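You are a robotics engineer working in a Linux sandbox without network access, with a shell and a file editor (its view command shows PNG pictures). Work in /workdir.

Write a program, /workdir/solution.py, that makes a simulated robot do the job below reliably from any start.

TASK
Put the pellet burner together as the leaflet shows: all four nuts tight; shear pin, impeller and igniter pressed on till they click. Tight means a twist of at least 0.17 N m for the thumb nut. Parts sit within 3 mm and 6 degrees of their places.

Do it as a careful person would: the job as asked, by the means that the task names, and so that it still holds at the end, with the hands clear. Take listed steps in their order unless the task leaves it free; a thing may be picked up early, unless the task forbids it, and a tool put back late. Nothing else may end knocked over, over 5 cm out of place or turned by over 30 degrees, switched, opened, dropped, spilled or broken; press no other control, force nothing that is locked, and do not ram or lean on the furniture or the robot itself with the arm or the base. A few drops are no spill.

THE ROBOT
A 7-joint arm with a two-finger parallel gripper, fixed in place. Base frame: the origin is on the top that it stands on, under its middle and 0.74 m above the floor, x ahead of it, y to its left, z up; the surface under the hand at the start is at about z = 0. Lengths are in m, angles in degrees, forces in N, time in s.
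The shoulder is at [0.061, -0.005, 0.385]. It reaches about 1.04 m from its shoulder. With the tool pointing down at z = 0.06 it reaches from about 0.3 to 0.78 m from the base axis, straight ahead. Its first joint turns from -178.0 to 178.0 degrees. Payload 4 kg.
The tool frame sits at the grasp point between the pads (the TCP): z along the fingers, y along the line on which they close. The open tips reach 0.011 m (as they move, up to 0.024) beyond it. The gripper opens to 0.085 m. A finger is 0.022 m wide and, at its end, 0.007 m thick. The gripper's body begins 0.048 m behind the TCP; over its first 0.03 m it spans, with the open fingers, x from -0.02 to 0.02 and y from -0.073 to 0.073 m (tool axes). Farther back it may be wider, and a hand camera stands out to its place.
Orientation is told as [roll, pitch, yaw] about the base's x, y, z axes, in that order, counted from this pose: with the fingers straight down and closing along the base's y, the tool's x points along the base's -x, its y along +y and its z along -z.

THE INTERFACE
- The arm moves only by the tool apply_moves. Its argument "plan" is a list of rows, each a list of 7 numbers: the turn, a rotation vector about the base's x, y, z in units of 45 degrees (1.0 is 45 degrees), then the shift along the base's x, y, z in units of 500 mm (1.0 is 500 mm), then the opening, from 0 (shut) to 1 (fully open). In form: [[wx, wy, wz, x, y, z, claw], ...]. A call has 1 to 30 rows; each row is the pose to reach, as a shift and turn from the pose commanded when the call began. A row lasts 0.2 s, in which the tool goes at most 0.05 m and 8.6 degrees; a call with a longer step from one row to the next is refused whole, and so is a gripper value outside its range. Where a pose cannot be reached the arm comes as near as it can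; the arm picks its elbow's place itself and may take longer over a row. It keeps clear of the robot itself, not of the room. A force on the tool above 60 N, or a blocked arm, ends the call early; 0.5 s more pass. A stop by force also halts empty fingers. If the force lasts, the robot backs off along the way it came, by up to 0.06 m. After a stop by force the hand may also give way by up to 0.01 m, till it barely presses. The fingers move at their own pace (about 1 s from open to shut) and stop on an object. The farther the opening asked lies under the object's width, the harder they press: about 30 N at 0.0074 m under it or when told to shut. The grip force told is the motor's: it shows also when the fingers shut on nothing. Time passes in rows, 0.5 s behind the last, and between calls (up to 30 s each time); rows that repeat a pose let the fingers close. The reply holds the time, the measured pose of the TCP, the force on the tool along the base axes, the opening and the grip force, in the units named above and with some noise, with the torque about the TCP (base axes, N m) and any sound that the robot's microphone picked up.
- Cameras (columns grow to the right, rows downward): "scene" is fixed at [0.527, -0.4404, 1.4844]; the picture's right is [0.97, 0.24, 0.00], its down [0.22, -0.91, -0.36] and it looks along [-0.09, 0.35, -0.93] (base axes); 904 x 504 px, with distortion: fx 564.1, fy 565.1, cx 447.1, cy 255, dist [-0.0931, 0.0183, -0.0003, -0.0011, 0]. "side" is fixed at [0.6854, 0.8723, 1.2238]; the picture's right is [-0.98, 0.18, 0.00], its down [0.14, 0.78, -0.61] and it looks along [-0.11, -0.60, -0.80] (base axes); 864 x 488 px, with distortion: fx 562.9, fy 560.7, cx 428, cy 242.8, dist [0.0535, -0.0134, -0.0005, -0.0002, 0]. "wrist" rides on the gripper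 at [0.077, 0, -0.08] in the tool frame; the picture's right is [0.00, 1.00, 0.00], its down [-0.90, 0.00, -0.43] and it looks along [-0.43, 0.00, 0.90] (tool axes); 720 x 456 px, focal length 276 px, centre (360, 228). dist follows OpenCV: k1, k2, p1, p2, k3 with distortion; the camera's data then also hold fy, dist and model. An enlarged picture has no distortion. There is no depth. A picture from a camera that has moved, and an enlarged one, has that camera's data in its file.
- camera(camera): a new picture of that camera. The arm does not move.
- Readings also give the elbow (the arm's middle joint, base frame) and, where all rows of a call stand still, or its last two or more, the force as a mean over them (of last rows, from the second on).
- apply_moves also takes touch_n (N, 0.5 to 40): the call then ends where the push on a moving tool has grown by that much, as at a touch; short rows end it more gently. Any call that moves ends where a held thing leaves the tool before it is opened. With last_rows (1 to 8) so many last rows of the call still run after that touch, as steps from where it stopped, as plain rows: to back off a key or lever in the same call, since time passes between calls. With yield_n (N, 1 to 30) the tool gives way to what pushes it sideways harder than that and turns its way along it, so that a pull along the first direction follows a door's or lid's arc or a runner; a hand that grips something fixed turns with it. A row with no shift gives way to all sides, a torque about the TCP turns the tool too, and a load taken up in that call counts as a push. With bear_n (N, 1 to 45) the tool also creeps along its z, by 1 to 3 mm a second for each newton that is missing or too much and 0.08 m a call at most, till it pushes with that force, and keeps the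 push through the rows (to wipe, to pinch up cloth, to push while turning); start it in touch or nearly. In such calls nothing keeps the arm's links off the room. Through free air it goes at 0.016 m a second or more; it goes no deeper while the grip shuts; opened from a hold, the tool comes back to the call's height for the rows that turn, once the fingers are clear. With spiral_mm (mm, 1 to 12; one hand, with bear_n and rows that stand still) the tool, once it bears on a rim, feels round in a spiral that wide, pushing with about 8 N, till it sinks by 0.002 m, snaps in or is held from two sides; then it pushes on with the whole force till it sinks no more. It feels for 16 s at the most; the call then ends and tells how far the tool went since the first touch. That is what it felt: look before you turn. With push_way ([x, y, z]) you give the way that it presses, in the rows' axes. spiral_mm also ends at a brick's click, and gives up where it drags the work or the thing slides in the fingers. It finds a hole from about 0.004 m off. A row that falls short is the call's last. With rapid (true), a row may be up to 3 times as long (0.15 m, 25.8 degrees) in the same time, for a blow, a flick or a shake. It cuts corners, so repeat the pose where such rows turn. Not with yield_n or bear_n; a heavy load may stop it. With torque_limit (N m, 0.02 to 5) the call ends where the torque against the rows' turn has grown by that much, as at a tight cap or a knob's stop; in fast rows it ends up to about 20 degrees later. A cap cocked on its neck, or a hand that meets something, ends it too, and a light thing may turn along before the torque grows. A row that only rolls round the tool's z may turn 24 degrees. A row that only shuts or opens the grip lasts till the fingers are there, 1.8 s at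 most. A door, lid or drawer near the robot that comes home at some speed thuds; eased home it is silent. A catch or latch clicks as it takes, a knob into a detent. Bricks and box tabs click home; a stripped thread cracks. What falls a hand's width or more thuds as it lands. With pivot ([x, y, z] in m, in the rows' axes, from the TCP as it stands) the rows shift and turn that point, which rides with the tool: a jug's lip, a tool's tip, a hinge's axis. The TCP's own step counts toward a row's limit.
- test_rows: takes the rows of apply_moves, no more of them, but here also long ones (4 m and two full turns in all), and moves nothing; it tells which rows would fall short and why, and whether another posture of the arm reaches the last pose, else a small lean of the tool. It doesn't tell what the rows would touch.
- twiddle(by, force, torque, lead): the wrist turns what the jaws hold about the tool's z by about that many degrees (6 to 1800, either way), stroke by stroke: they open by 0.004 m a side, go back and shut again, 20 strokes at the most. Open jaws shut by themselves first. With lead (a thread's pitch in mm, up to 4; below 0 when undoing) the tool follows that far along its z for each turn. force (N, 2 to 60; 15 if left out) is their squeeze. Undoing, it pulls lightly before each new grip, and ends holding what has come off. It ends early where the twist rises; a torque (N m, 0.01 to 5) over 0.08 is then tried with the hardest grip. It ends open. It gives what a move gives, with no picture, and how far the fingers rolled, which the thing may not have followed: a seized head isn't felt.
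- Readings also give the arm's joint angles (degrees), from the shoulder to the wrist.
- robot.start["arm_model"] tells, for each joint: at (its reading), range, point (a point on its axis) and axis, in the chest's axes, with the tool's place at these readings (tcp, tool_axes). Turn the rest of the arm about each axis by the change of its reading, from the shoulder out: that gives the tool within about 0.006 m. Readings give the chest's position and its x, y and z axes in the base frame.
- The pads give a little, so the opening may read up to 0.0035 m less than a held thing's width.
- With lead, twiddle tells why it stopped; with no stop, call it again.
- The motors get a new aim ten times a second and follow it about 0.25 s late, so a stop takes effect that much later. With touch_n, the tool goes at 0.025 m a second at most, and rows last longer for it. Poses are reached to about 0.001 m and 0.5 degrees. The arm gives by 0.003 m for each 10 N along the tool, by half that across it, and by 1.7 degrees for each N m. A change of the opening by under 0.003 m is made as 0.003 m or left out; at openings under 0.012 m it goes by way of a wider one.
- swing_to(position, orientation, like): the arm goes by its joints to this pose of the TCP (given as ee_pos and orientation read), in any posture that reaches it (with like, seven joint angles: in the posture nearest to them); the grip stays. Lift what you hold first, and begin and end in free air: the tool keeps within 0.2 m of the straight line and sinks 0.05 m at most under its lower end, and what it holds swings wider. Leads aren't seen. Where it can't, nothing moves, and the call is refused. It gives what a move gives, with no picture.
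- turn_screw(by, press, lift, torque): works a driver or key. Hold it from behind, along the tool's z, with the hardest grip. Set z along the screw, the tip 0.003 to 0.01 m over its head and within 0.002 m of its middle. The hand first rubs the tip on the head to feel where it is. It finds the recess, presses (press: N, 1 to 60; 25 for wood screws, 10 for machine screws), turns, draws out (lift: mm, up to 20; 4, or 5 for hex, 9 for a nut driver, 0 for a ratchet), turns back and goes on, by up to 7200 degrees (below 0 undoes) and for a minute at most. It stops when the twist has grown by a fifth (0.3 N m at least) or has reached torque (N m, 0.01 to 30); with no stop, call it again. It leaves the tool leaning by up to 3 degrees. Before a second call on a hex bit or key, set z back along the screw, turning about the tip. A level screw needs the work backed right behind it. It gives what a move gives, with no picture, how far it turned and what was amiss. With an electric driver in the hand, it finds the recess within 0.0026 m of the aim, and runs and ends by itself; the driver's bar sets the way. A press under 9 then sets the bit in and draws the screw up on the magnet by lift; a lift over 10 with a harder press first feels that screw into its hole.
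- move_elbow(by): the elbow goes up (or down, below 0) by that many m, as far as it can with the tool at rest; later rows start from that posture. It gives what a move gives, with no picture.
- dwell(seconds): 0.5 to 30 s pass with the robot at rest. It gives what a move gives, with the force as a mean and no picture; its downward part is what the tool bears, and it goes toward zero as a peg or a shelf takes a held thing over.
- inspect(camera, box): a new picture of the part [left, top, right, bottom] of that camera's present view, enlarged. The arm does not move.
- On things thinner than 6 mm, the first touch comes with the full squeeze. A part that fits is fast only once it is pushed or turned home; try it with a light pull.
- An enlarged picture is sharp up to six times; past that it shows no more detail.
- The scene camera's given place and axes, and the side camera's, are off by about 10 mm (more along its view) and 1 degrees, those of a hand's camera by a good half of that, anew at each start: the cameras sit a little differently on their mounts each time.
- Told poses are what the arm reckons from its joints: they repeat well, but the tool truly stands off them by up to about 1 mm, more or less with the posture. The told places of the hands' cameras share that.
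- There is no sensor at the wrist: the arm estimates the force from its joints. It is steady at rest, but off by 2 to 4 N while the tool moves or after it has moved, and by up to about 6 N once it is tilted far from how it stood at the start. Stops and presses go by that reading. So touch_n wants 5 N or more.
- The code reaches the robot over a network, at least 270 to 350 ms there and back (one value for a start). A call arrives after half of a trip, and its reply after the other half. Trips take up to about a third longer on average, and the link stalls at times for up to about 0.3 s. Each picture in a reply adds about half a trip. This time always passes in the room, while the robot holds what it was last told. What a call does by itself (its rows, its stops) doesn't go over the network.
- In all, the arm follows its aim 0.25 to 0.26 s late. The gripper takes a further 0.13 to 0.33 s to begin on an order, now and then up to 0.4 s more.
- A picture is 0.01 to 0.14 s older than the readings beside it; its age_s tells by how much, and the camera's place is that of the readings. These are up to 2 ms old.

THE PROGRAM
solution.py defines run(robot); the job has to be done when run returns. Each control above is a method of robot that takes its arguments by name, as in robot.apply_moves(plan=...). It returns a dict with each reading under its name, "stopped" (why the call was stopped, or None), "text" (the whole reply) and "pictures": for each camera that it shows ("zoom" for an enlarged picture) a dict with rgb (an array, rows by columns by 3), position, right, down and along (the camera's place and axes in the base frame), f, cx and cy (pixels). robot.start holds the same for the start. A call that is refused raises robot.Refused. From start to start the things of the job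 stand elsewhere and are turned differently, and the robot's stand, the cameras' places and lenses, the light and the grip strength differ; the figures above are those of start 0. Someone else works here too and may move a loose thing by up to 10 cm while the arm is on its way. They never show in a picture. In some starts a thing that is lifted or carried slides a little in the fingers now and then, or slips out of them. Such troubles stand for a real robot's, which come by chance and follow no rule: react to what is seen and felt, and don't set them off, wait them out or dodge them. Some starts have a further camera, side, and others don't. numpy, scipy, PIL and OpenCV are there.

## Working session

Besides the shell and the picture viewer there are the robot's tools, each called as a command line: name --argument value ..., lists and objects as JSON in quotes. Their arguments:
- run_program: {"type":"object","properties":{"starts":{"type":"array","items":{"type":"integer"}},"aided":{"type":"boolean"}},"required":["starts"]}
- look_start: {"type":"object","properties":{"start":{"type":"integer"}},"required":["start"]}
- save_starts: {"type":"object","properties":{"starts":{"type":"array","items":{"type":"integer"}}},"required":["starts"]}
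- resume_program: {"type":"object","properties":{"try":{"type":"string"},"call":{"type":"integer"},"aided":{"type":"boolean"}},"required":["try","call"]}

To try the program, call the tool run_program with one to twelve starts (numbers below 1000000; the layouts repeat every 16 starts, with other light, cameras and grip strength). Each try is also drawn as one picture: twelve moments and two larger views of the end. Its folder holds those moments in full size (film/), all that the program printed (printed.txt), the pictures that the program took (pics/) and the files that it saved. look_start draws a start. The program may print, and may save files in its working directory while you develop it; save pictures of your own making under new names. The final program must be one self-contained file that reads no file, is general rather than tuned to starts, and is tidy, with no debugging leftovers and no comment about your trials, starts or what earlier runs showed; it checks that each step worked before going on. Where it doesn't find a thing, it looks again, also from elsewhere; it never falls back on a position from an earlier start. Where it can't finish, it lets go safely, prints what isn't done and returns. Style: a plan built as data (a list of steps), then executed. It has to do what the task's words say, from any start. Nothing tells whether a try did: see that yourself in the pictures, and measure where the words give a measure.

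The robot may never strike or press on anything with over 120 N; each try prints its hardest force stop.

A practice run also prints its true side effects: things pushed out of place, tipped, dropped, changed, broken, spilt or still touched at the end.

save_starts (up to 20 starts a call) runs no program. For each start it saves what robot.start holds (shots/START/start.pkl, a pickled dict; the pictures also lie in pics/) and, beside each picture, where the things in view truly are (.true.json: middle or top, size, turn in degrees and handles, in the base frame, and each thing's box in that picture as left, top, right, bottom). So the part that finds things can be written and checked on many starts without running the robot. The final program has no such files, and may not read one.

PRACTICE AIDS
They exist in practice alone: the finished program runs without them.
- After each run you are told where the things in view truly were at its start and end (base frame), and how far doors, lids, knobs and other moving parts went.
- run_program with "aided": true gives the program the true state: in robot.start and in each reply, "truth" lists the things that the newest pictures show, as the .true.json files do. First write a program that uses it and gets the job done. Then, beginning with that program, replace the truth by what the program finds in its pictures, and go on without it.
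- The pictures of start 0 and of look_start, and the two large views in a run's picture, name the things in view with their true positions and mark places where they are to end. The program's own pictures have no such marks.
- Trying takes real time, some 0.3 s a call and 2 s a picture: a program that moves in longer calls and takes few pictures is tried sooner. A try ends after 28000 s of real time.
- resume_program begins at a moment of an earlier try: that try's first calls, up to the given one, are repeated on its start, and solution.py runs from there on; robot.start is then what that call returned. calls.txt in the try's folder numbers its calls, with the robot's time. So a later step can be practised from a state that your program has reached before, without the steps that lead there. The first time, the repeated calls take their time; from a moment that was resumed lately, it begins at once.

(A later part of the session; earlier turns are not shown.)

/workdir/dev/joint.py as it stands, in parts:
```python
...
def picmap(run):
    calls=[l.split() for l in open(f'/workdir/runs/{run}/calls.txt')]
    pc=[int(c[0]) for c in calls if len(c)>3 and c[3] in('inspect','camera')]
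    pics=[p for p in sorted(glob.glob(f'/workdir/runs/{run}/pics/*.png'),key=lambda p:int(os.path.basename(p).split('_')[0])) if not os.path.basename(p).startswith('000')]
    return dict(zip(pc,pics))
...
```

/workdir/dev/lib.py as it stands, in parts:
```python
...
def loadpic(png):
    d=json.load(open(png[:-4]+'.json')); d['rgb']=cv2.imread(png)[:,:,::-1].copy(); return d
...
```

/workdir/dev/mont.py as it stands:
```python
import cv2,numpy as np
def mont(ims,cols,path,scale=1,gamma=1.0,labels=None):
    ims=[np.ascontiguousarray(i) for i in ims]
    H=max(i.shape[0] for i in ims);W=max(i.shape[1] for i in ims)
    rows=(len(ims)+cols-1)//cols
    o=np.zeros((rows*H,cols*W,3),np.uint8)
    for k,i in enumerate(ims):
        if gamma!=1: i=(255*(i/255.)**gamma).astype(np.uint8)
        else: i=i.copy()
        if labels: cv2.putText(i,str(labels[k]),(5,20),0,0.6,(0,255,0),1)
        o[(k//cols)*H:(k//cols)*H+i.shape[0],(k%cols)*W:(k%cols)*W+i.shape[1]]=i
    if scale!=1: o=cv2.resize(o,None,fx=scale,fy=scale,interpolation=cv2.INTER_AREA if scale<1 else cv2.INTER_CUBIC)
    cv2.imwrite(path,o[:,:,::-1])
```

```bash
cd /workdir; cat /tmp/v.py; ls runs/017_start3/pics | sed -n 60,110p | tr '\n' ' '; cat src/b_shapes.py
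```

```text
import sys; sys.path.insert(0,'/workdir/dev')
from lib import *
ims=[cv2.imread(f'/workdir/runs/{p}.png')[:,:,::-1] for p in sys.argv[2:]]
mont(ims,2,'/tmp/m.png',float(sys.argv[1]),0.7)
065_zoom.png 066_zoom.json 066_zoom.png 067_zoom.json 067_zoom.png 068_zoom.json 068_zoom.png 072_zoom.json 072_zoom.png 073_zoom.json 073_zoom.png 074_zoom.json 074_zoom.png 075_zoom.json 075_zoom.png 078_zoom.json 078_zoom.png 079_zoom.json 079_zoom.png 081_zoom.json 081_zoom.png 082_zoom.json 082_zoom.png 087_zoom.json 087_zoom.png 088_zoom.json 088_zoom.png 089_zoom.json 089_zoom.png 090_zoom.json 090_zoom.png 093_zoom.json 093_zoom.png 094_zoom.json 094_zoom.png 095_zoom.json 095_zoom.png 096_zoom.json 096_zoom.png 102_zoom.json 102_zoom.png 108_zoom.json 108_zoom.png 113_zoom.json 113_zoom.png 116_zoom.json 116_zoom.png 117_zoom.json 117_zoom.png 118_zoom.json 118_zoom.png # ---------------------------------------------------------------- edge models

@dataclass
class Piece:
    """A convex solid (or, without planes, a line drawn on one).  An edge row holds both ends, the normals of
    both faces, and whether it shows only as an outline."""
    edges: np.ndarray
    planes: np.ndarray = None
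    corners: np.ndarray = None
    colour: str = None

    def moved(self, T):
        R, t, e = T[:3, :3], T[:3, 3], self.edges
        edges = np.hstack([apply(T, e[:, 0:3]), apply(T, e[:, 3:6]), e[:, 6:9] @ R.T, e[:, 9:12] @ R.T, e[:, 12:]])
        if self.planes is None:
            return Piece(edges)
        normals = self.planes[:, :3] @ R.T
        return Piece(edges, np.c_[normals, self.planes[:, 3] + normals @ t], apply(T, self.corners), self.colour)


def circle(r, x=0.0, y=0.0, n=24):
    a = np.arange(n) * 2 * np.pi / n
    return np.c_[x + r * np.cos(a), y + r * np.sin(a)]


def rect(x0, x1, y0, y1):
    return np.array([[x0, y0], [x1, y0], [x1, y1], [x0, y1]], float)


def square(half, x=0.0):
    return rect(x - half, x + half, -half, half)


def loft(foot, z0, top, z1, colour=None, show='fst'):
    """The solid between two outlines; show names the edges to use: foot, sides, top, or the top as an outline only."""
    n = len(foot)
    low, high = np.c_[foot, np.full(n, z0)] * MM, np.c_[top, np.full(n, z1)] * MM
    side = unit(np.cross(np.roll(low, -1, 0) - low, high - low))
    up, flag = np.tile(UP, (n, 1)), np.zeros((n, 1))
    rows = {'f': np.hstack([low, np.roll(low, -1, 0), side, -up, flag]),
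            't': np.hstack([high, np.roll(high, -1, 0), side, up, flag]),
            'o': np.hstack([high, np.roll(high, -1, 0), side, up, flag + 1]),
            's': np.hstack([low, high, side, np.roll(side, 1, 0), flag + (n > 4)])}
    planes = np.vstack([np.c_[side, (side * low).sum(1)], [0, 0, 1, z1 * MM], [0, 0, -1, -z0 * MM]])
    return Piece(np.vstack([rows[k] for k in show] or [np.zeros((0, 13))]), planes, np.vstack([low, high]), colour)


def box(x0, x1, y0, y1, z0, z1, colour=None, show='fst'):
    return loft(rect(x0, x1, y0, y1), z0, rect(x0, x1, y0, y1), z1, colour, show)


def cylinder(r, z0, z1, x=0.0, y=0.0, colour=None, show='fst', n=24, top=None):
    return loft(circle(r, x, y, n), z0, circle(top or r, x, y, n), z1, colour, show)


def rounded(profile, colour=None, show='so'):
    """Cones stacked through (r, z) points, whose joints show as an outline only; show holds for the lowest."""
    cones = [cylinder(r, z0, z1, colour=colour, show='so' if k else show, top=top)
             for k, ((r, z0), (top, z1)) in enumerate(zip(profile, profile[1:]))]
    for cone, above in zip(cones, cones[1:]):
        cone.edges[-24:, 9:12] = above.edges[-24:, 6:9]
    return cones


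def fillet(r, z, size):
    """The profile of a rounded upper edge."""
    return [(r - size + size * np.cos(angle), z - size + size * np.sin(angle)) for angle in np.linspace(0, np.pi / 2, 4)]


def line(outline, z, facing=1.0):
    """A closed outline on a level face, such as the rim of a hole."""
    p = np.c_[outline, np.full(len(outline), z)] * MM
    up = np.tile(UP * facing, (len(p), 1))
    return Piece(np.hstack([p, np.roll(p, -1, 0), up, up, np.zeros((len(p), 1))]))


def dotted(starts, ends, gap):
    """Points at most gap apart along line segments."""
    counts = np.ceil(np.linalg.norm(ends - starts, axis=1) / gap).astype(int) + 1
    return np.vstack([np.linspace(a, b, n) for a, b, n in zip(starts, ends, counts)])


class Model:
    def __init__(self, pieces):
        self.pieces = pieces
        self.edges = np.vstack([p.edges for p in pieces])
        self.solids = [p for p in pieces if p.planes is not None]
        self.corners = np.vstack([p.corners for p in self.solids])
        self.low, self.high = self.corners.min(0), self.corners.max(0)
        self.middle = (self.low + self.high) / 2
        self.radius = np.linalg.norm(self.corners - self.middle, axis=1).max()
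        self.planes = np.vstack([p.planes for p in self.solids])
        self.first = np.cumsum([0] + [len(p.planes) for p in self.solids[:-1]])

    def wire(self):
        """Points along all edges."""
        lines = [self.edges[:, :6]]
        for low, high in (np.split(solid.corners, 2) for solid in self.solids):
            lines += [np.hstack(pair) for pair in ((low, high), (low, np.roll(low, 1, 0)), (high, np.roll(high, 1, 0)))]
        lines = np.vstack(lines)
        return np.unique(dotted(lines[:, :3], lines[:, 3:], max(3 * MM, self.radius / 70)).round(4), axis=0)

    def entry(self, eye, points, grow=0.0):
        """For each ray from eye and each solid: the share of the way to its point at which it enters, or inf."""
        normals = self.planes[:, :3]
        rate = (points - eye) @ normals.T
        rate[np.abs(rate) < 1e-12] = 1e-12
        share = (self.planes[:, 3] + grow - normals @ eye) / rate
        enter = np.maximum.reduceat(np.where(rate < 0, share, -np.inf), self.first, axis=1)
        leave = np.minimum.reduceat(np.where(rate > 0, share, np.inf), self.first, axis=1)
        return np.where((enter < leave) & (leave > 0), enter, np.inf)

    def hides(self, eye, points, grow=-0.25 * MM):
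        return self.entry(eye, points, grow).min(1) < 1

    def distance(self, points):
        """Roughly how far points lie outside the model; below 0 inside."""
        over = points @ self.planes[:, :3].T - self.planes[:, 3]
        return np.maximum.reduceat(over, self.first, axis=1).min(1)
```

```bash
cd /workdir; cat src/d_vision.py src/d_w_search.py
```

```text
# ---------------------------------------------------------------- pictures and fitting

WRIST_CAMERA = pose([0.077, 0, -0.07935], np.array([[0, -0.90275, -0.43016], [1, 0, 0], [0, -0.43016, 0.90275]]))
WRIST_F, WRIST_SIZE = 276.1, np.array([720.0, 456.0])


class Camera:
    """The wrist camera, whose true place is its told place moved by mount."""

    def __init__(self, told, mount, opening, f=WRIST_F, centre=WRIST_SIZE / 2, size=WRIST_SIZE):
        self.told, self.tool = told, told @ inverse(WRIST_CAMERA)
        self.f, self.centre, self.size = f, centre, size
        self.fingers = (finger_model(round(opening, 3)), self.tool)
        self.set_mount(mount)

    def set_mount(self, mount):
        self.camera = self.told @ mount
        self.eye = self.camera[:3, 3]

    def local(self, points):
        return (points - self.eye) @ self.camera[:3, :3]

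    def project(self, points):
        q = self.local(points)
        return q[..., :2] / np.maximum(q[..., 2:], 1e-3) * self.f + self.centre

    def pixel(self, point):
        """The size of a pixel at this point."""
        return max(self.local(point)[2], 0.02) / self.f

    def inside(self, uv, margin=2):
        return np.all((uv > margin) & (uv < self.size - margin), axis=-1)

    def on_level(self, uv, z):
        rays = np.c_[(uv - self.centre) / self.f, np.ones(len(uv))] @ self.camera[:3, :3].T
        return self.eye + rays * ((z - self.eye[2]) / np.minimum(rays[:, 2:], -1e-3))

    def sees(self, points, others=()):
        """Which points lie in the picture and behind neither the fingers nor the other (model, pose) pairs."""
        seen = self.inside(self.project(points))
        for (model, T), grow in [(self.fingers, 1 * MM)] + [(other, -0.25 * MM) for other in others]:
            back = inverse(T)
            eye, local = apply(back, self.eye), apply(back, points)
            ways = unit(local - eye)
            near = seen & (np.linalg.norm(np.cross(ways, model.middle - eye), axis=1) < model.radius + 2 * MM)
            if near.any():
                seen[near] = ~model.hides(eye, local[near], grow)
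        return seen


class View(Camera):
    """A wrist picture."""

    def __init__(self, picture, mount, opening):
        axes = np.stack([picture['right'], picture['down'], picture['along']], 1)
        self.rgb = np.asarray(picture['rgb'])
        super().__init__(pose(picture['position'], Rotation.from_matrix(axes).as_matrix()), mount, opening, picture['f'],
                         np.array([picture['cx'], picture['cy']]), np.array(self.rgb.shape[1::-1]))
        self.fields = {}

    def log(self):
        return cv2.GaussianBlur(np.log(self.rgb.astype(np.float32) + 20), (0, 0), 0.7)

    def slope(self, axis):
        return cv2.Sobel(self.log, cv2.CV_32F, 1 - axis, axis, scale=0.125)

    def grain(self):
        return float(np.median(np.linalg.norm(self.slope(0)[::3, ::3], axis=2))) + 0.002

    def directions(self):
        """At each pixel: the edge's direction as a doubled-angle vector, and how clear the edge is."""
        gx, gy = self.slope(0), self.slope(1)
        xx, yy, xy = (gx * gx).sum(2), (gy * gy).sum(2), (gx * gy).sum(2)
        return np.dstack([xx - yy, 2 * xy, xx + yy]) / (xx + yy + (3 * self.grain) ** 2)[..., None]

    def covered(self, things, margin=2):
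        """A mask of the pixels that the (model, pose) pairs cover."""
        mask = np.zeros(self.rgb.shape[:2], np.uint8)
        for model, T in things:
            for solid in model.solids:
                corners = apply(T, solid.corners)
                if self.local(corners)[:, 2].max() > 0.02:
                    uv = np.clip(self.project(corners), -20000, 20000)
                    cv2.fillConvexPoly(mask, cv2.convexHull(np.int32(uv)), 1)
        return cv2.dilate(mask, np.ones((2 * margin + 1,) * 2, np.uint8)) > 0

    def field(self, blur):
        """The edges' directions, blurred over that many pixels and without those of the fingers."""
        blur = round(1.2 ** round(np.log(max(blur, 0.6)) / np.log(1.2)), 2)
        if blur not in self.fields:
            blurred = cv2.GaussianBlur(self.directions, (0, 0), blur)
            self.fields[blur] = blurred[..., :2] / (0.6 * blurred[..., 2:] + 0.4) * ~self.covered([self.fingers])[..., None]
        return self.fields[blur]


def sample(image, u, v):
    return cv2.remap(image, np.float32(u - 0.5), np.float32(v - 0.5), cv2.INTER_LINEAR)


def outline(model, T, view, gap, others=None):
    """Points (in the model's frame) every gap along the edges that the view shows, and the edges' normals in the
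    picture.  With others None, only the model itself may hide them."""
    eye, e = apply(inverse(T), view.eye), model.edges
    first, second = (((eye - e[:, :3]) * e[:, k:k + 3]).sum(1) > 0 for k in (6, 9))
    e = e[np.where(e[:, 12] > 0, first != second, first | second)]
    along = e[:, 3:6] - e[:, :3]
    length = np.linalg.norm(np.cross(along, unit(eye - e[:, :3])), axis=1) + 1e-9
    ends = np.cumsum(length)
    marks = np.arange(gap / 2, ends[-1], gap)
    index = np.searchsorted(ends, marks)
    points = e[index, 3:6] - along[index] * ((ends[index] - marks) / length[index])[:, None]
    keep = ~model.hides(eye, points)
    if others is not None:
        keep &= view.sees(apply(T, points), others)
    points, along = points[keep], unit(along[index][keep])
    way = unit(view.project(apply(T, points + 1e-4 * along)) - view.project(apply(T, points)))
    return points, np.c_[-way[:, 1], way[:, 0]]


def doubled(normals):
    return np.c_[normals[:, 0] ** 2 - normals[:, 1] ** 2, 2 * normals[:, 0] * normals[:, 1]]


def scan(model, T, shifts, view, blur, gap, others=None):
    """How well the model's edges match the picture at pose T moved by each of the shifts (1 is perfect)."""
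    points, normals = outline(model, T, view, gap, others)
    if len(points) < 5:
        return np.zeros(len(shifts))
    q = np.float32(view.local(apply(T, points)))
    directions = view.field(blur / view.pixel(apply(T, model.middle)))
    wanted, scores = np.float32(doubled(normals) - doubled(normals).mean(0)).ravel(), []
    for part in np.array_split(np.float32(shifts @ view.camera[:3, :3]), len(shifts) // 2000 + 1):
        scale = view.f / np.maximum(q[:, 2] + part[:, 2:], 1e-3)
        u, v = ((q[:, k] + part[:, k:k + 1]) * scale + view.centre[k] for k in (0, 1))
        scores.append(sample(directions, u, v).reshape(len(part), -1) @ wanted / len(points))
    return np.concatenate(scores)


def grid(*spans, step):
    """All points within plus or minus the spans."""
    axes = [np.arange(-int(span / step), int(span / step) + 1) * step for span in spans]
    return np.stack(np.meshgrid(*axes, indexing='ij'), -1).reshape(-1, len(spans))


def find_edges(view, uv, normals, reach):
    """Offset along each normal to the likeliest edge within reach pixels, and how clear that edge is."""
    steps = np.arange(-np.ceil(reach) - 1, np.ceil(reach) + 1.1, 0.5)
    across = np.c_[normals[:, 1], -normals[:, 0]]
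    spots = uv[:, None] + normals[:, None] * steps[:, None]
    profile = sum(sample(view.log, *np.moveaxis(spots + k * across[:, None], 2, 0)) for k in (-1.5, 0, 1.5)) / 3
    slope = np.linalg.norm(profile[:, 2:] - profile[:, :-2], axis=2)
    before, here, after, steps = slope[:, :-2], slope[:, 1:-1], slope[:, 2:], steps[2:-2]
    merit = np.where((here >= before) & (here > after), np.sqrt(here) * np.exp(-1.4 * (steps / reach) ** 2), 0)
    best = (np.arange(len(uv)), merit.argmax(1))
    bend = np.minimum(before[best] - 2 * here[best] + after[best], -1e-9)
    clear = np.clip((here[best] - 1.5 * view.grain) / (8 * view.grain), 0, 1) * (merit[best] > 0)
    return steps[best[1]] + np.clip(0.25 * (before[best] - after[best]) / bend, -0.5, 0.5), clear


def edge_misses(model, T, view, reach, others):
    """Edge points, the normals of their planes of sight, how far beside them the picture's edges lie, weights."""
    pixel = view.pixel(apply(T, model.middle))
    gap = max(3 * pixel, model.radius / 60)
    points, normals = outline(model, T, view, gap, others)
    if len(points) == 0:
        return np.zeros((0, 3)), np.zeros((0, 3)), np.zeros(0), np.zeros(0)
    points = apply(T, points)
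    uv, depth = view.project(points), view.local(points)[:, 2]
    offset, clear = find_edges(view, uv, normals, max(reach / pixel, 1.8))
    lateral = np.c_[normals, -((uv - view.centre) / view.f * normals).sum(1)] @ view.camera[:3, :3].T
    noise = 0.15 * MM + 0.2 * depth / view.f
    return points, lateral, offset * depth / view.f, clear * gap / (5 * MM) / noise ** 2


def robust_solve(J, miss, weight, scale, stiffness, strain):
    """Least squares that disregards misses well beyond scale, with a spring on each unknown."""
    step = np.zeros(J.shape[1])
    for soft in (4, 2, 1, 1, 1):
        w = weight / (1 + ((miss - J @ step) / (soft * scale)) ** 2) ** 2
        step = np.linalg.solve(J.T @ (J * w[:, None]) + np.diag(stiffness), J.T @ (w * miss) - stiffness * strain)
    return step


def spread(x, y, z, roll, pitch, yaw):
    """How far a fit may stray from its first guess: mm along and degrees about three axes."""
    return np.r_[np.array([x, y, z]) * MM, np.radians([roll, pitch, yaw])]


def refine(model, T, views, stray, reaches, others=(), axes=np.eye(3), guess=None, pivot=None):
    """Moves pose T until the model's edges lie on those of the views; stray tells how far from guess, in axes."""
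    guess = T if guess is None else guess
    pivot = model.middle if pivot is None else pivot
    for reach in reaches:
        found = [edge_misses(model, T, view, reach * MM, others) for view in views]
        points, lateral, miss, weight = (np.concatenate(column) for column in zip(*found))
        centre = apply(T, pivot)
        J = np.hstack([lateral @ axes, np.cross(points - centre, lateral) @ axes])
        strain = np.r_[(centre - apply(guess, pivot)) @ axes, np.radians(turn_of(T @ inverse(guess))) @ axes]
        scale = max(0.4 * reach * MM, 0.7 * min(view.pixel(centre) for view in views))
        step = robust_solve(J, miss, weight, scale, 1 / stray ** 2, strain)
        T = shifted(turned(T, np.degrees(axes @ step[3:]), centre), axes @ step[:3])
    return T


def match(model, T, views, others=()):
    """The share of the model's visible edges that the views bear out, and the share of them that is visible."""
    hits, seen, whole = 0.0, 0, 0
    for view in views:
        pixel = view.pixel(apply(T, model.middle))
        gap = max(2 * pixel, model.radius / 60)
        points, normals = outline(model, T, view, gap)
        shown = view.sees(apply(T, points), others)
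        whole += len(points)
        if shown.any():
            uv, normals = view.project(apply(T, points[shown])), normals[shown]
            slack = max(0.35 * MM / pixel, 0.9)
            offset, clear = find_edges(view, uv, normals, 2.5 * slack)
            uv = uv + normals * offset[:, None]
            facing = (unit(sample(view.field(0.8), uv[:, :1], uv[:, 1:])[:, 0]) * doubled(normals)).sum(1)
            hits += (np.minimum(2 * clear, 1) * (facing > 0.75) * np.exp(-0.5 * (offset / slack) ** 2)).sum()
            seen += shown.sum()
    return hits / max(seen, 1), seen / max(whole, 1)


def fit_chassis(view, guess, reach):
    """The chassis' pose in one view whose camera may be off, within about reach of the guess."""
    shifts = grid(reach, reach, reach, step=reach / 7)
    best = shifts[scan(CHASSIS, guess, shifts, view, reach / 10, 8 * MM, ()).argmax()]
    return refine(CHASSIS, shifted(guess, best), [view], spread(10, 10, 10, 1.5, 1.5, 2), (6, 5, 4, 3, 2, 1.5, 1, 1))


def find_chassis(view):
    """The likeliest pose of the chassis in a view from high above, and how well it matches."""
    below = view.on_level(view.centre[None], DECK * MM)[0]
    shifts = grid(0.6, 0.6, 0, step=0.01)
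    shifts = shifts[view.inside(view.project(below + shifts), 20)]
    trials = []
    for yaw in range(0, 360, 3):
        scores = scan(CHASSIS, pose(below, yaw=yaw), shifts, view, 5 * MM, 22 * MM)
        trials.append((scores.max(), pose(below + shifts[scores.argmax()], yaw=yaw)))
    trials.sort(key=lambda trial: -trial[0])
    places = [T @ pose(yaw=half) for _, T in trials[:12] for half in (0, 180)]
    fits = [refine(CHASSIS, T, [view], spread(20, 20, 15, 0.7, 0.7, 5), (14, 10, 7, 5, 3, 3)) for T in places]
    return max(((T, np.prod(np.power(match(CHASSIS, T, [view]), [1, 0.3]))) for T in fits), key=lambda fit: fit[1])


def calibrate(views, fits):
    """The level chassis' pose and the camera's offset from its told place that explain the chassis' fits best."""
    marks = grid(0.16, 0.08, 0, step=0.04)
    shown = [view.inside(view.project(apply(T, marks))) for view, T in zip(views, fits)]
    seen = [view.local(apply(T, marks[keep])) for view, T, keep in zip(views, fits, shown)]

    def unpack(x):
        return pose([x[0], x[1], DECK * MM], yaw=x[2]), pose(x[3:6], turn(x[6:9]))

    def misses(x):
        chassis, mount = unpack(x)
        rows = [x[3:6] / 0.02, x[6:9] / 2]
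        for view, keep, q in zip(views, shown, seen):
            p = apply(inverse(view.told @ mount) @ chassis, marks[keep])
            rows.append(((p[:, :2] / p[:, 2:] - q[:, :2] / q[:, 2:]) / 0.004).ravel())
        return np.concatenate(rows)

    return unpack(least_squares(misses, np.r_[fits[0][:2, 3], yaw_of(fits[0]), np.zeros(6)], x_scale='jac',
                                loss='soft_l1', f_scale=0.5).x)
# ---------------------------------------------------------------- finding things on the table

HUES = {'table': (0, 0), 'grey': (-0.145, 0.13), 'yellow': (0, -0.46), 'red': (0.8, 0.06), 'blue': (-0.57, 0.53),
        'wood': (0.12, -0.16)}


def colour_masks(view, table):
    """A mask for each colour name; table holds points that show the bare table for the most part."""
    smooth = cv2.GaussianBlur(np.log(view.rgb.astype(np.float32) + 12), (0, 0), 1.5)
    uv = view.project(table)
    smooth -= np.median(sample(smooth, uv[:, :1], uv[:, 1:])[:, 0], 0)
    light, hue = smooth[..., 1], smooth[..., ::2] - smooth[..., 1:2]
    nearest = np.argmin([np.linalg.norm(hue - np.float32(value), axis=2) for value in HUES.values()], 0)
    masks = {name: nearest == k for k, name in enumerate(HUES)}
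    masks['grey'] |= masks['table'] & (np.abs(light) > 0.9)
    masks['dark'], masks['white'] = masks['grey'] & (light < -0.3), masks['grey'] & (light > 0.1)
    masks['steel'] = masks['grey'] & (light > -0.8)
    masks['orange'] = masks['red'] | masks['yellow'] | masks['wood']
    return masks


def mask_at(mask, uv):
    column, row = np.clip(uv, 0, np.array(mask.shape[::-1]) - 1).astype(int).T
    return mask[row, column]


def colour_match(model, T, view, masks, others):
    """The share of the model's coloured faces that has the right colour in the view."""
    eye = apply(inverse(T), view.eye)
    points = model.low + (model.high - model.low) * np.random.default_rng(0).random((400, 3))
    entry = model.entry(eye, points)
    shown = np.isfinite(entry.min(1)) & view.sees(apply(T, points), others)
    colours = np.array([solid.colour or '' for solid in model.solids])[entry.argmin(1)][shown]
    uv = view.project(apply(T, points[shown]))
    right = sum(mask_at(masks[colour], uv[colours == colour]).sum() for colour in set(colours) - {''})
    return right / max((colours != '').sum(), 1)


def search(kind, model, rest, view, masks, spots, others):
    """Likely poses, with their scores, of a part that lies like rest with its middle over one of the spots."""
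    middle = apply(rest, model.middle)
    grown = cv2.morphologyEx(np.uint8(masks[kind.colour]), cv2.MORPH_OPEN, np.ones((3, 3), np.uint8))
    grown = cv2.dilate(grown, np.ones((7 + 6 * (tilt_of(rest) > 1),) * 2, np.uint8)) > 0
    spots = spots[mask_at(grown, view.project(spots + middle[2] * UP))]
    cells = np.unique(np.floor(spots / [0.08, 0.08, 0.05]), axis=0, return_inverse=True)[1]
    yaws = np.arange(0, max(kind.period, 1) if abs(rest[2, 2]) > 0.99 else 360, min(15, 0.42 / model.radius))
    trials = []
    for cell in set(cells):
        here = spots[cells == cell]
        centre, best = here.mean(0), []
        for yaw in yaws:
            T = pose(centre, yaw=yaw) @ shifted(rest, -middle * [1, 1, 0])
            scores = scan(model, T, here - centre, view, 1.6 * MM, model.radius / 10)
            best.append((scores.max(), shifted(T, here[scores.argmax()] - centre)))
        trials += sorted(best, key=lambda trial: -trial[0])[:3]
    found = []
    for _, T in sorted(trials, key=lambda trial: -trial[0])[:6 + 3 * kind.count]:
        T = refine(model, T, [view], spread(5, 5, 1, 0.5, 0.5, 8), (4, 3, 2, 2), others)
        hit, seen = match(model, T, [view], others)
        found.append((hit / kind.usual * min(1, seen / 0.75) * colour_match(model, T, view, masks, others) ** 0.5, T))
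    return found


def find_leaflet(chassis, views):
    """It stands behind the fan's side of the chassis and faces it."""
    shifts = grid(0.25, 0.07, 0, step=0.005) @ chassis[:3, :3].T
    sheet, trials = apply(chassis @ at_mm(0, 240, -DECK), LEAFLET.wire), []
    views = sorted(views, key=lambda view: -view.sees(sheet, [(BASE, np.eye(4))]).sum())[:2]
    for yaw in range(-12, 13, 2):
        T = chassis @ at_mm(0, 240, -DECK) @ pose(yaw=yaw)
        scores = sum(scan(LEAFLET, T, shifts, view, 3 * MM, 8 * MM) for view in views)
        trials.append((scores.max(), shifted(T, shifts[scores.argmax()])))
    T = max(trials, key=lambda trial: trial[0])[1]
    return refine(LEAFLET, T, views, spread(10, 10, 0.1, 0.01, 0.01, 3), (8, 6, 4, 3))
```

```bash
cd /workdir; cat dev/refit_test.py; sed -n 1,60p dev/joint.py; cat dev/lib.py | head -60; grep -n "inspect\|camera" runs/017_start3/calls.txt | sed -n 50,75p | tr '\n' ';'
```

```text
from joint import *
class H: pass
def scout_for(ch):
    h=H(); h.kinematics=None; s=Scout(h); s.bench=Bench(None,ch); s.in_stand=set(); return s
def one(a):
    name,run=a; out=[]
    for v,T,tag,ch,tr in collect(name,[run],0.5,True):
        if 'sits' in tag or not tr: continue
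        if name=='pin' and tr[2]<20: continue
        s=scout_for(ch); th=Thing(KINDS[name],T); t0=time.process_time()
        e0=th.middle-tr[0]
        sc=s.refit(th,v,12*MM); e=th.middle-tr[0]
        out.append(f"{tag:24s} before {np.linalg.norm(e0)*1e3:5.1f} yaw {wrap(yaw_of(T)-tr[1]):5.0f} after {np.linalg.norm(e)*1e3:5.1f} {np.round(e*1e3,1)} yaw {wrap(yaw_of(th.pose)-tr[1]):5.0f} tilt {tilt_of(th.pose):4.0f}/{tr[2]:.0f} score {sc:.2f} cpu {time.process_time()-t0:.1f}")
    return out
if __name__=='__main__':
    from multiprocessing import Pool
    runs=[os.path.basename(d) for d in sorted(glob.glob('/workdir/runs/'+(sys.argv[2] if len(sys.argv)>2 else '01[2-9]*')))]
    for o in Pool(2).imap(one,[(sys.argv[1],r) for r in runs]):
        for l in o: print(l,flush=True)
"""development: joint fit of shape parameters over logged refit / sits pictures"""
import sys; sys.path.insert(0,'/workdir/dev')
from lib import *
def picmap(run):
    calls=[l.split() for l in open(f'/workdir/runs/{run}/calls.txt')]
    pc=[int(c[0]) for c in calls if len(c)>3 and c[3] in('inspect','camera')]
    pics=[p for p in sorted(glob.glob(f'/workdir/runs/{run}/pics/*.png'),key=lambda p:int(os.path.basename(p).split('_')[0])) if not os.path.basename(p).startswith('000')]
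    return dict(zip(pc,pics))
def parse_pose(s):
    x,y,z,r,yaw=re.search(r'\((\S+) (\S+) (\S+) \| \[(.*?)\] (\S+)\)',s).groups()
    r=[*map(float,r.split())]
    if len(r)==2: r=r+[min(np.arange(-130,130,0.25),key=lambda c:abs(yaw_of(pose(rotation=turn(r+[c]))))+abs(c)/1000) if np.hypot(*r)>8 else 0]
    return pose(np.array([x,y,z],float)*MM,turn([0,0,float(yaw)])@turn(r))
def collect(name,runs=None,least=0.7,with_truth=False):
    out=[]
    for d in runs or sorted(glob.glob('/workdir/runs/01*')):
        run=os.path.basename(d)
        if not os.path.exists(f'/workdir/runs/{run}/log.txt'): continue
        try: mount,ch=runmount(run)
        except Exception: continue
        pm=picmap(run); w=0.085
        for l in open(f'/workdir/runs/{run}/log.txt'):
            m=re.match(r'\[(\d+) ',l)
            if not m: continue
            n=int(m.group(1)); ww=re.search(r' w (\d+\.\d) g ',l)
            if ww: w=float(ww.group(1))*MM
            m=re.search(rf'(refit|sits) {name} (?:True )?(\d\.\d+)',l)
            if m and float(m.group(2))>least and n in pm:
                T=parse_pose(l); T=ch@T if m.group(1)=='sits' else T
                tr=re.search(r'vs-truth \[(.*?)\] yaw (\S+) tilt (\S+)',l)
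                tr=tr and (apply(T,KINDS[name].model.middle)-np.array(tr[1].split(),float)*MM,yaw_of(T)-float(tr[2]),float(tr[3]))
                out.append([View(loadpic(pm[n]),mount,w),T,f'{run}:{n}:{m.group(1)}',ch]+[tr]*with_truth)
    return out
def esamples(model,T,view,gap,others):
    eye,e=apply(inverse(T),view.eye),model.edges
    f1,f2=(((eye-e[:,:3])*e[:,k:k+3]).sum(1)>0 for k in(6,9)); ok=np.where(e[:,12]>0,f1!=f2,f1|f2)
    a,b=(view.project(apply(T,e[:,k:k+3])) for k in(0,3)); L=np.linalg.norm(a-b,axis=1)
    n=np.where(ok,np.clip(np.round(L/gap),1,400),0).astype(int); ix=np.repeat(np.arange(len(e)),n); t=np.concatenate([(np.arange(k)+.5)/k for k in n if k])
    P=e[ix,:3]+(e[ix,3:6]-e[ix,:3])*t[:,None]; ok=~model.hides(eye,P)&view.sees(apply(T,P),others); d=unit(b-a)[ix]
    return ix[ok],t[ok],np.c_[-d[ok,1],d[ok,0]]
def joint(build,par,free,data,reaches=(2,1.5,1,0.8,0.6,0.6),stray=spread(3,3,0.5,0.5,0.5,3),others=lambda d:()):
    par=dict(par); p0=dict(par); T0=[d[1] for d in data]
    for R in reaches:
        model=build(par); de=[(build({**par,k:par[k]+0.01}).edges[:,:6]-model.edges[:,:6])/0.01 for k in free]
        rows=[]; N=len(free)+6*len(data)
        for i,d in enumerate(data):
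            v,T=d[:2]; ix,t,nr=esamples(model,T,v,4,others(d)); e=model.edges
            P=apply(T,e[ix,:3]+(e[ix,3:6]-e[ix,:3])*t[:,None]); uv=v.project(P); depth=v.local(P)[:,2]; px=v.pixel(apply(T,model.middle))
            off,clear=find_edges(v,uv,nr,max(R*MM/px,1.8)); lat=np.c_[nr,-((uv-v.centre)/v.f*nr).sum(1)]@v.camera[:3,:3].T
            J=np.zeros((len(P),N))
            for k,D in enumerate(de): J[:,k]=(((D[ix,:3]+(D[ix,3:]-D[ix,:3])*t[:,None])@T[:3,:3].T)*lat).sum(1)
            J[:,len(free)+6*i:len(free)+6*i+6]=np.hstack([lat,np.cross(P-apply(T,model.middle),lat)])
            rows.append((J,off*depth/v.f,clear/(0.15*MM+0.2*depth/v.f)**2*0.1))
        J,miss,w=(np.concatenate(c) for c in zip(*rows))
        stiff=np.r_[np.full(len(free),1/2**2),np.tile(1/stray**2,len(data))]
        strain=np.r_[[par[k]-p0[k] for k in free],np.concatenate([np.r_[apply(d[1],model.middle)-apply(G,model.middle),np.radians(turn_of(d[1]@inverse(G)))] for d,G in zip(data,T0)])]
        s=robust_solve(J,miss,w,0.4*R*MM,stiff,strain)
        for k,x in zip(free,s): par[k]+=x
        for i,d in enumerate(data):
            x=s[len(free)+6*i:][:6]; d[1]=shifted(turned(d[1],np.degrees(x[3:]),apply(d[1],model.middle)),x[:3])
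import pickle,sys,glob,time,json,os
for f in sorted(glob.glob('/workdir/src/[a-y]_*.py')): exec(compile(open(f).read(),f,'exec'))
from mont import mont
np.set_printoptions(precision=3,suppress=True,linewidth=170)
def draw(view,items,gamma=0.75,others=()):
    im=(255*(view.rgb/255.)**gamma).astype(np.uint8)
    for k,(model,T) in enumerate(items):
        pts,_=outline(model,T,view,3*view.pixel(apply(T,model.middle)),others)
        for u in view.project(apply(T,pts)): im[int(u[1]),int(u[0])]=[(0,255,0),(255,0,255),(255,255,0)][k%3]
    return im
def show(T): return f"({T[0,3]*1e3:.2f} {T[1,3]*1e3:.2f} {T[2,3]*1e3:.2f} | {np.round(turn_of(pose(yaw=-yaw_of(T))@T)[:2],2)} yaw {yaw_of(T):.2f})"
import re
def loadpic(png):
    d=json.load(open(png[:-4]+'.json')); d['rgb']=cv2.imread(png)[:,:,::-1].copy(); return d
def runpics(folder):
    return [(os.path.basename(p)[:-4],loadpic(p)) for p in sorted(glob.glob(folder+'/pics/*.png')) if not os.path.basename(p).startswith('000')]
def surveydir(k): return sorted(glob.glob(f'/workdir/runs/00[678]_start{k}'))[-1]
def truth(k):
    out=[]
    for f in sorted(glob.glob(f'/workdir/shots/{k}/pics/*.true.json')):
        for t in json.load(open(f))['things']:
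            if not any(o['name']==t['name'] and o['centre']==t['centre'] for o in out): out.append(t)
    return out
def mosaics(k):
    """survey views emulated as 2x mosaics"""
    cal=pickle.load(open('/workdir/dev/cal.pkl','rb')); P=[p for n,p in runpics(surveydir(k))]; out=[]
    for s in range(4):
        full=dict(P[5*s]); im=cv2.resize(full['rgb'],None,fx=2,fy=2,interpolation=cv2.INTER_CUBIC)
        for t in P[5*s+1:5*s+5]:
            z=2*full['f']/t['f']; A=np.array([[z,0,2*full['cx']-z*t['cx']+0.5*z-0.5],[0,z,2*full['cy']-z*t['cy']+0.5*z-0.5]])
            w=cv2.warpAffine(t['rgb'],A,(1440,912),flags=cv2.INTER_LINEAR); m=cv2.warpAffine(np.full((456,720),255,np.uint8),A,(1440,912))>254
            im[m]=w[m]
        full.update(rgb=im,f=2*full['f'],cx=2*full['cx'],cy=2*full['cy']); out.append(View(full,cal[k][1],0.085))
    return cal[k][0],out
def runmount(run):
    l=[x for x in open(f'/workdir/runs/{run}/log.txt') if 'set_up' in x][0]
    m=re.findall(r'\[([^\]]*)\]',l.split('mount')[1]); c=re.search(r'\((\S+) (\S+) \S+ \| \[.*?\] (\S+)\)',l).groups()
    return pose(np.array(m[0].split(),float)*MM,turn(np.array(m[1].split(),float))),pose([float(c[0])*MM,float(c[1])*MM,0.06],yaw=float(c[2]))
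97:97 170.4 s inspect;98:98 170.9 s inspect;99:99 171.4 s inspect;100:100 171.8 s inspect;105:105 180.9 s inspect;110:110 190.5 s inspect;119:119 216.4 s inspect;125:125 237.4 s inspect;137:137 270.2 s inspect;146:146 289.7 s inspect;155:155 308.8 s inspect;161:161 331.8 s inspect;167:167 344.9 s inspect;173:173 358.0 s inspect;179:179 371.0 s inspect;185:185 384.0 s inspect;191:191 397.0 s inspect;197:197 410.0 s inspect;203:203 422.9 s inspect;209:209 436.6 s inspect;
```

```bash
cd /workdir/dev; python - <<'E'
from joint import *
pm=picmap('017_start3')
ims=[loadpic(pm[n])['rgb'] for n in (85,105,119,125,137,161)]
mont(ims,3,'/tmp/m.png',0.8,0.55)
E
```

```text
(no output)
```

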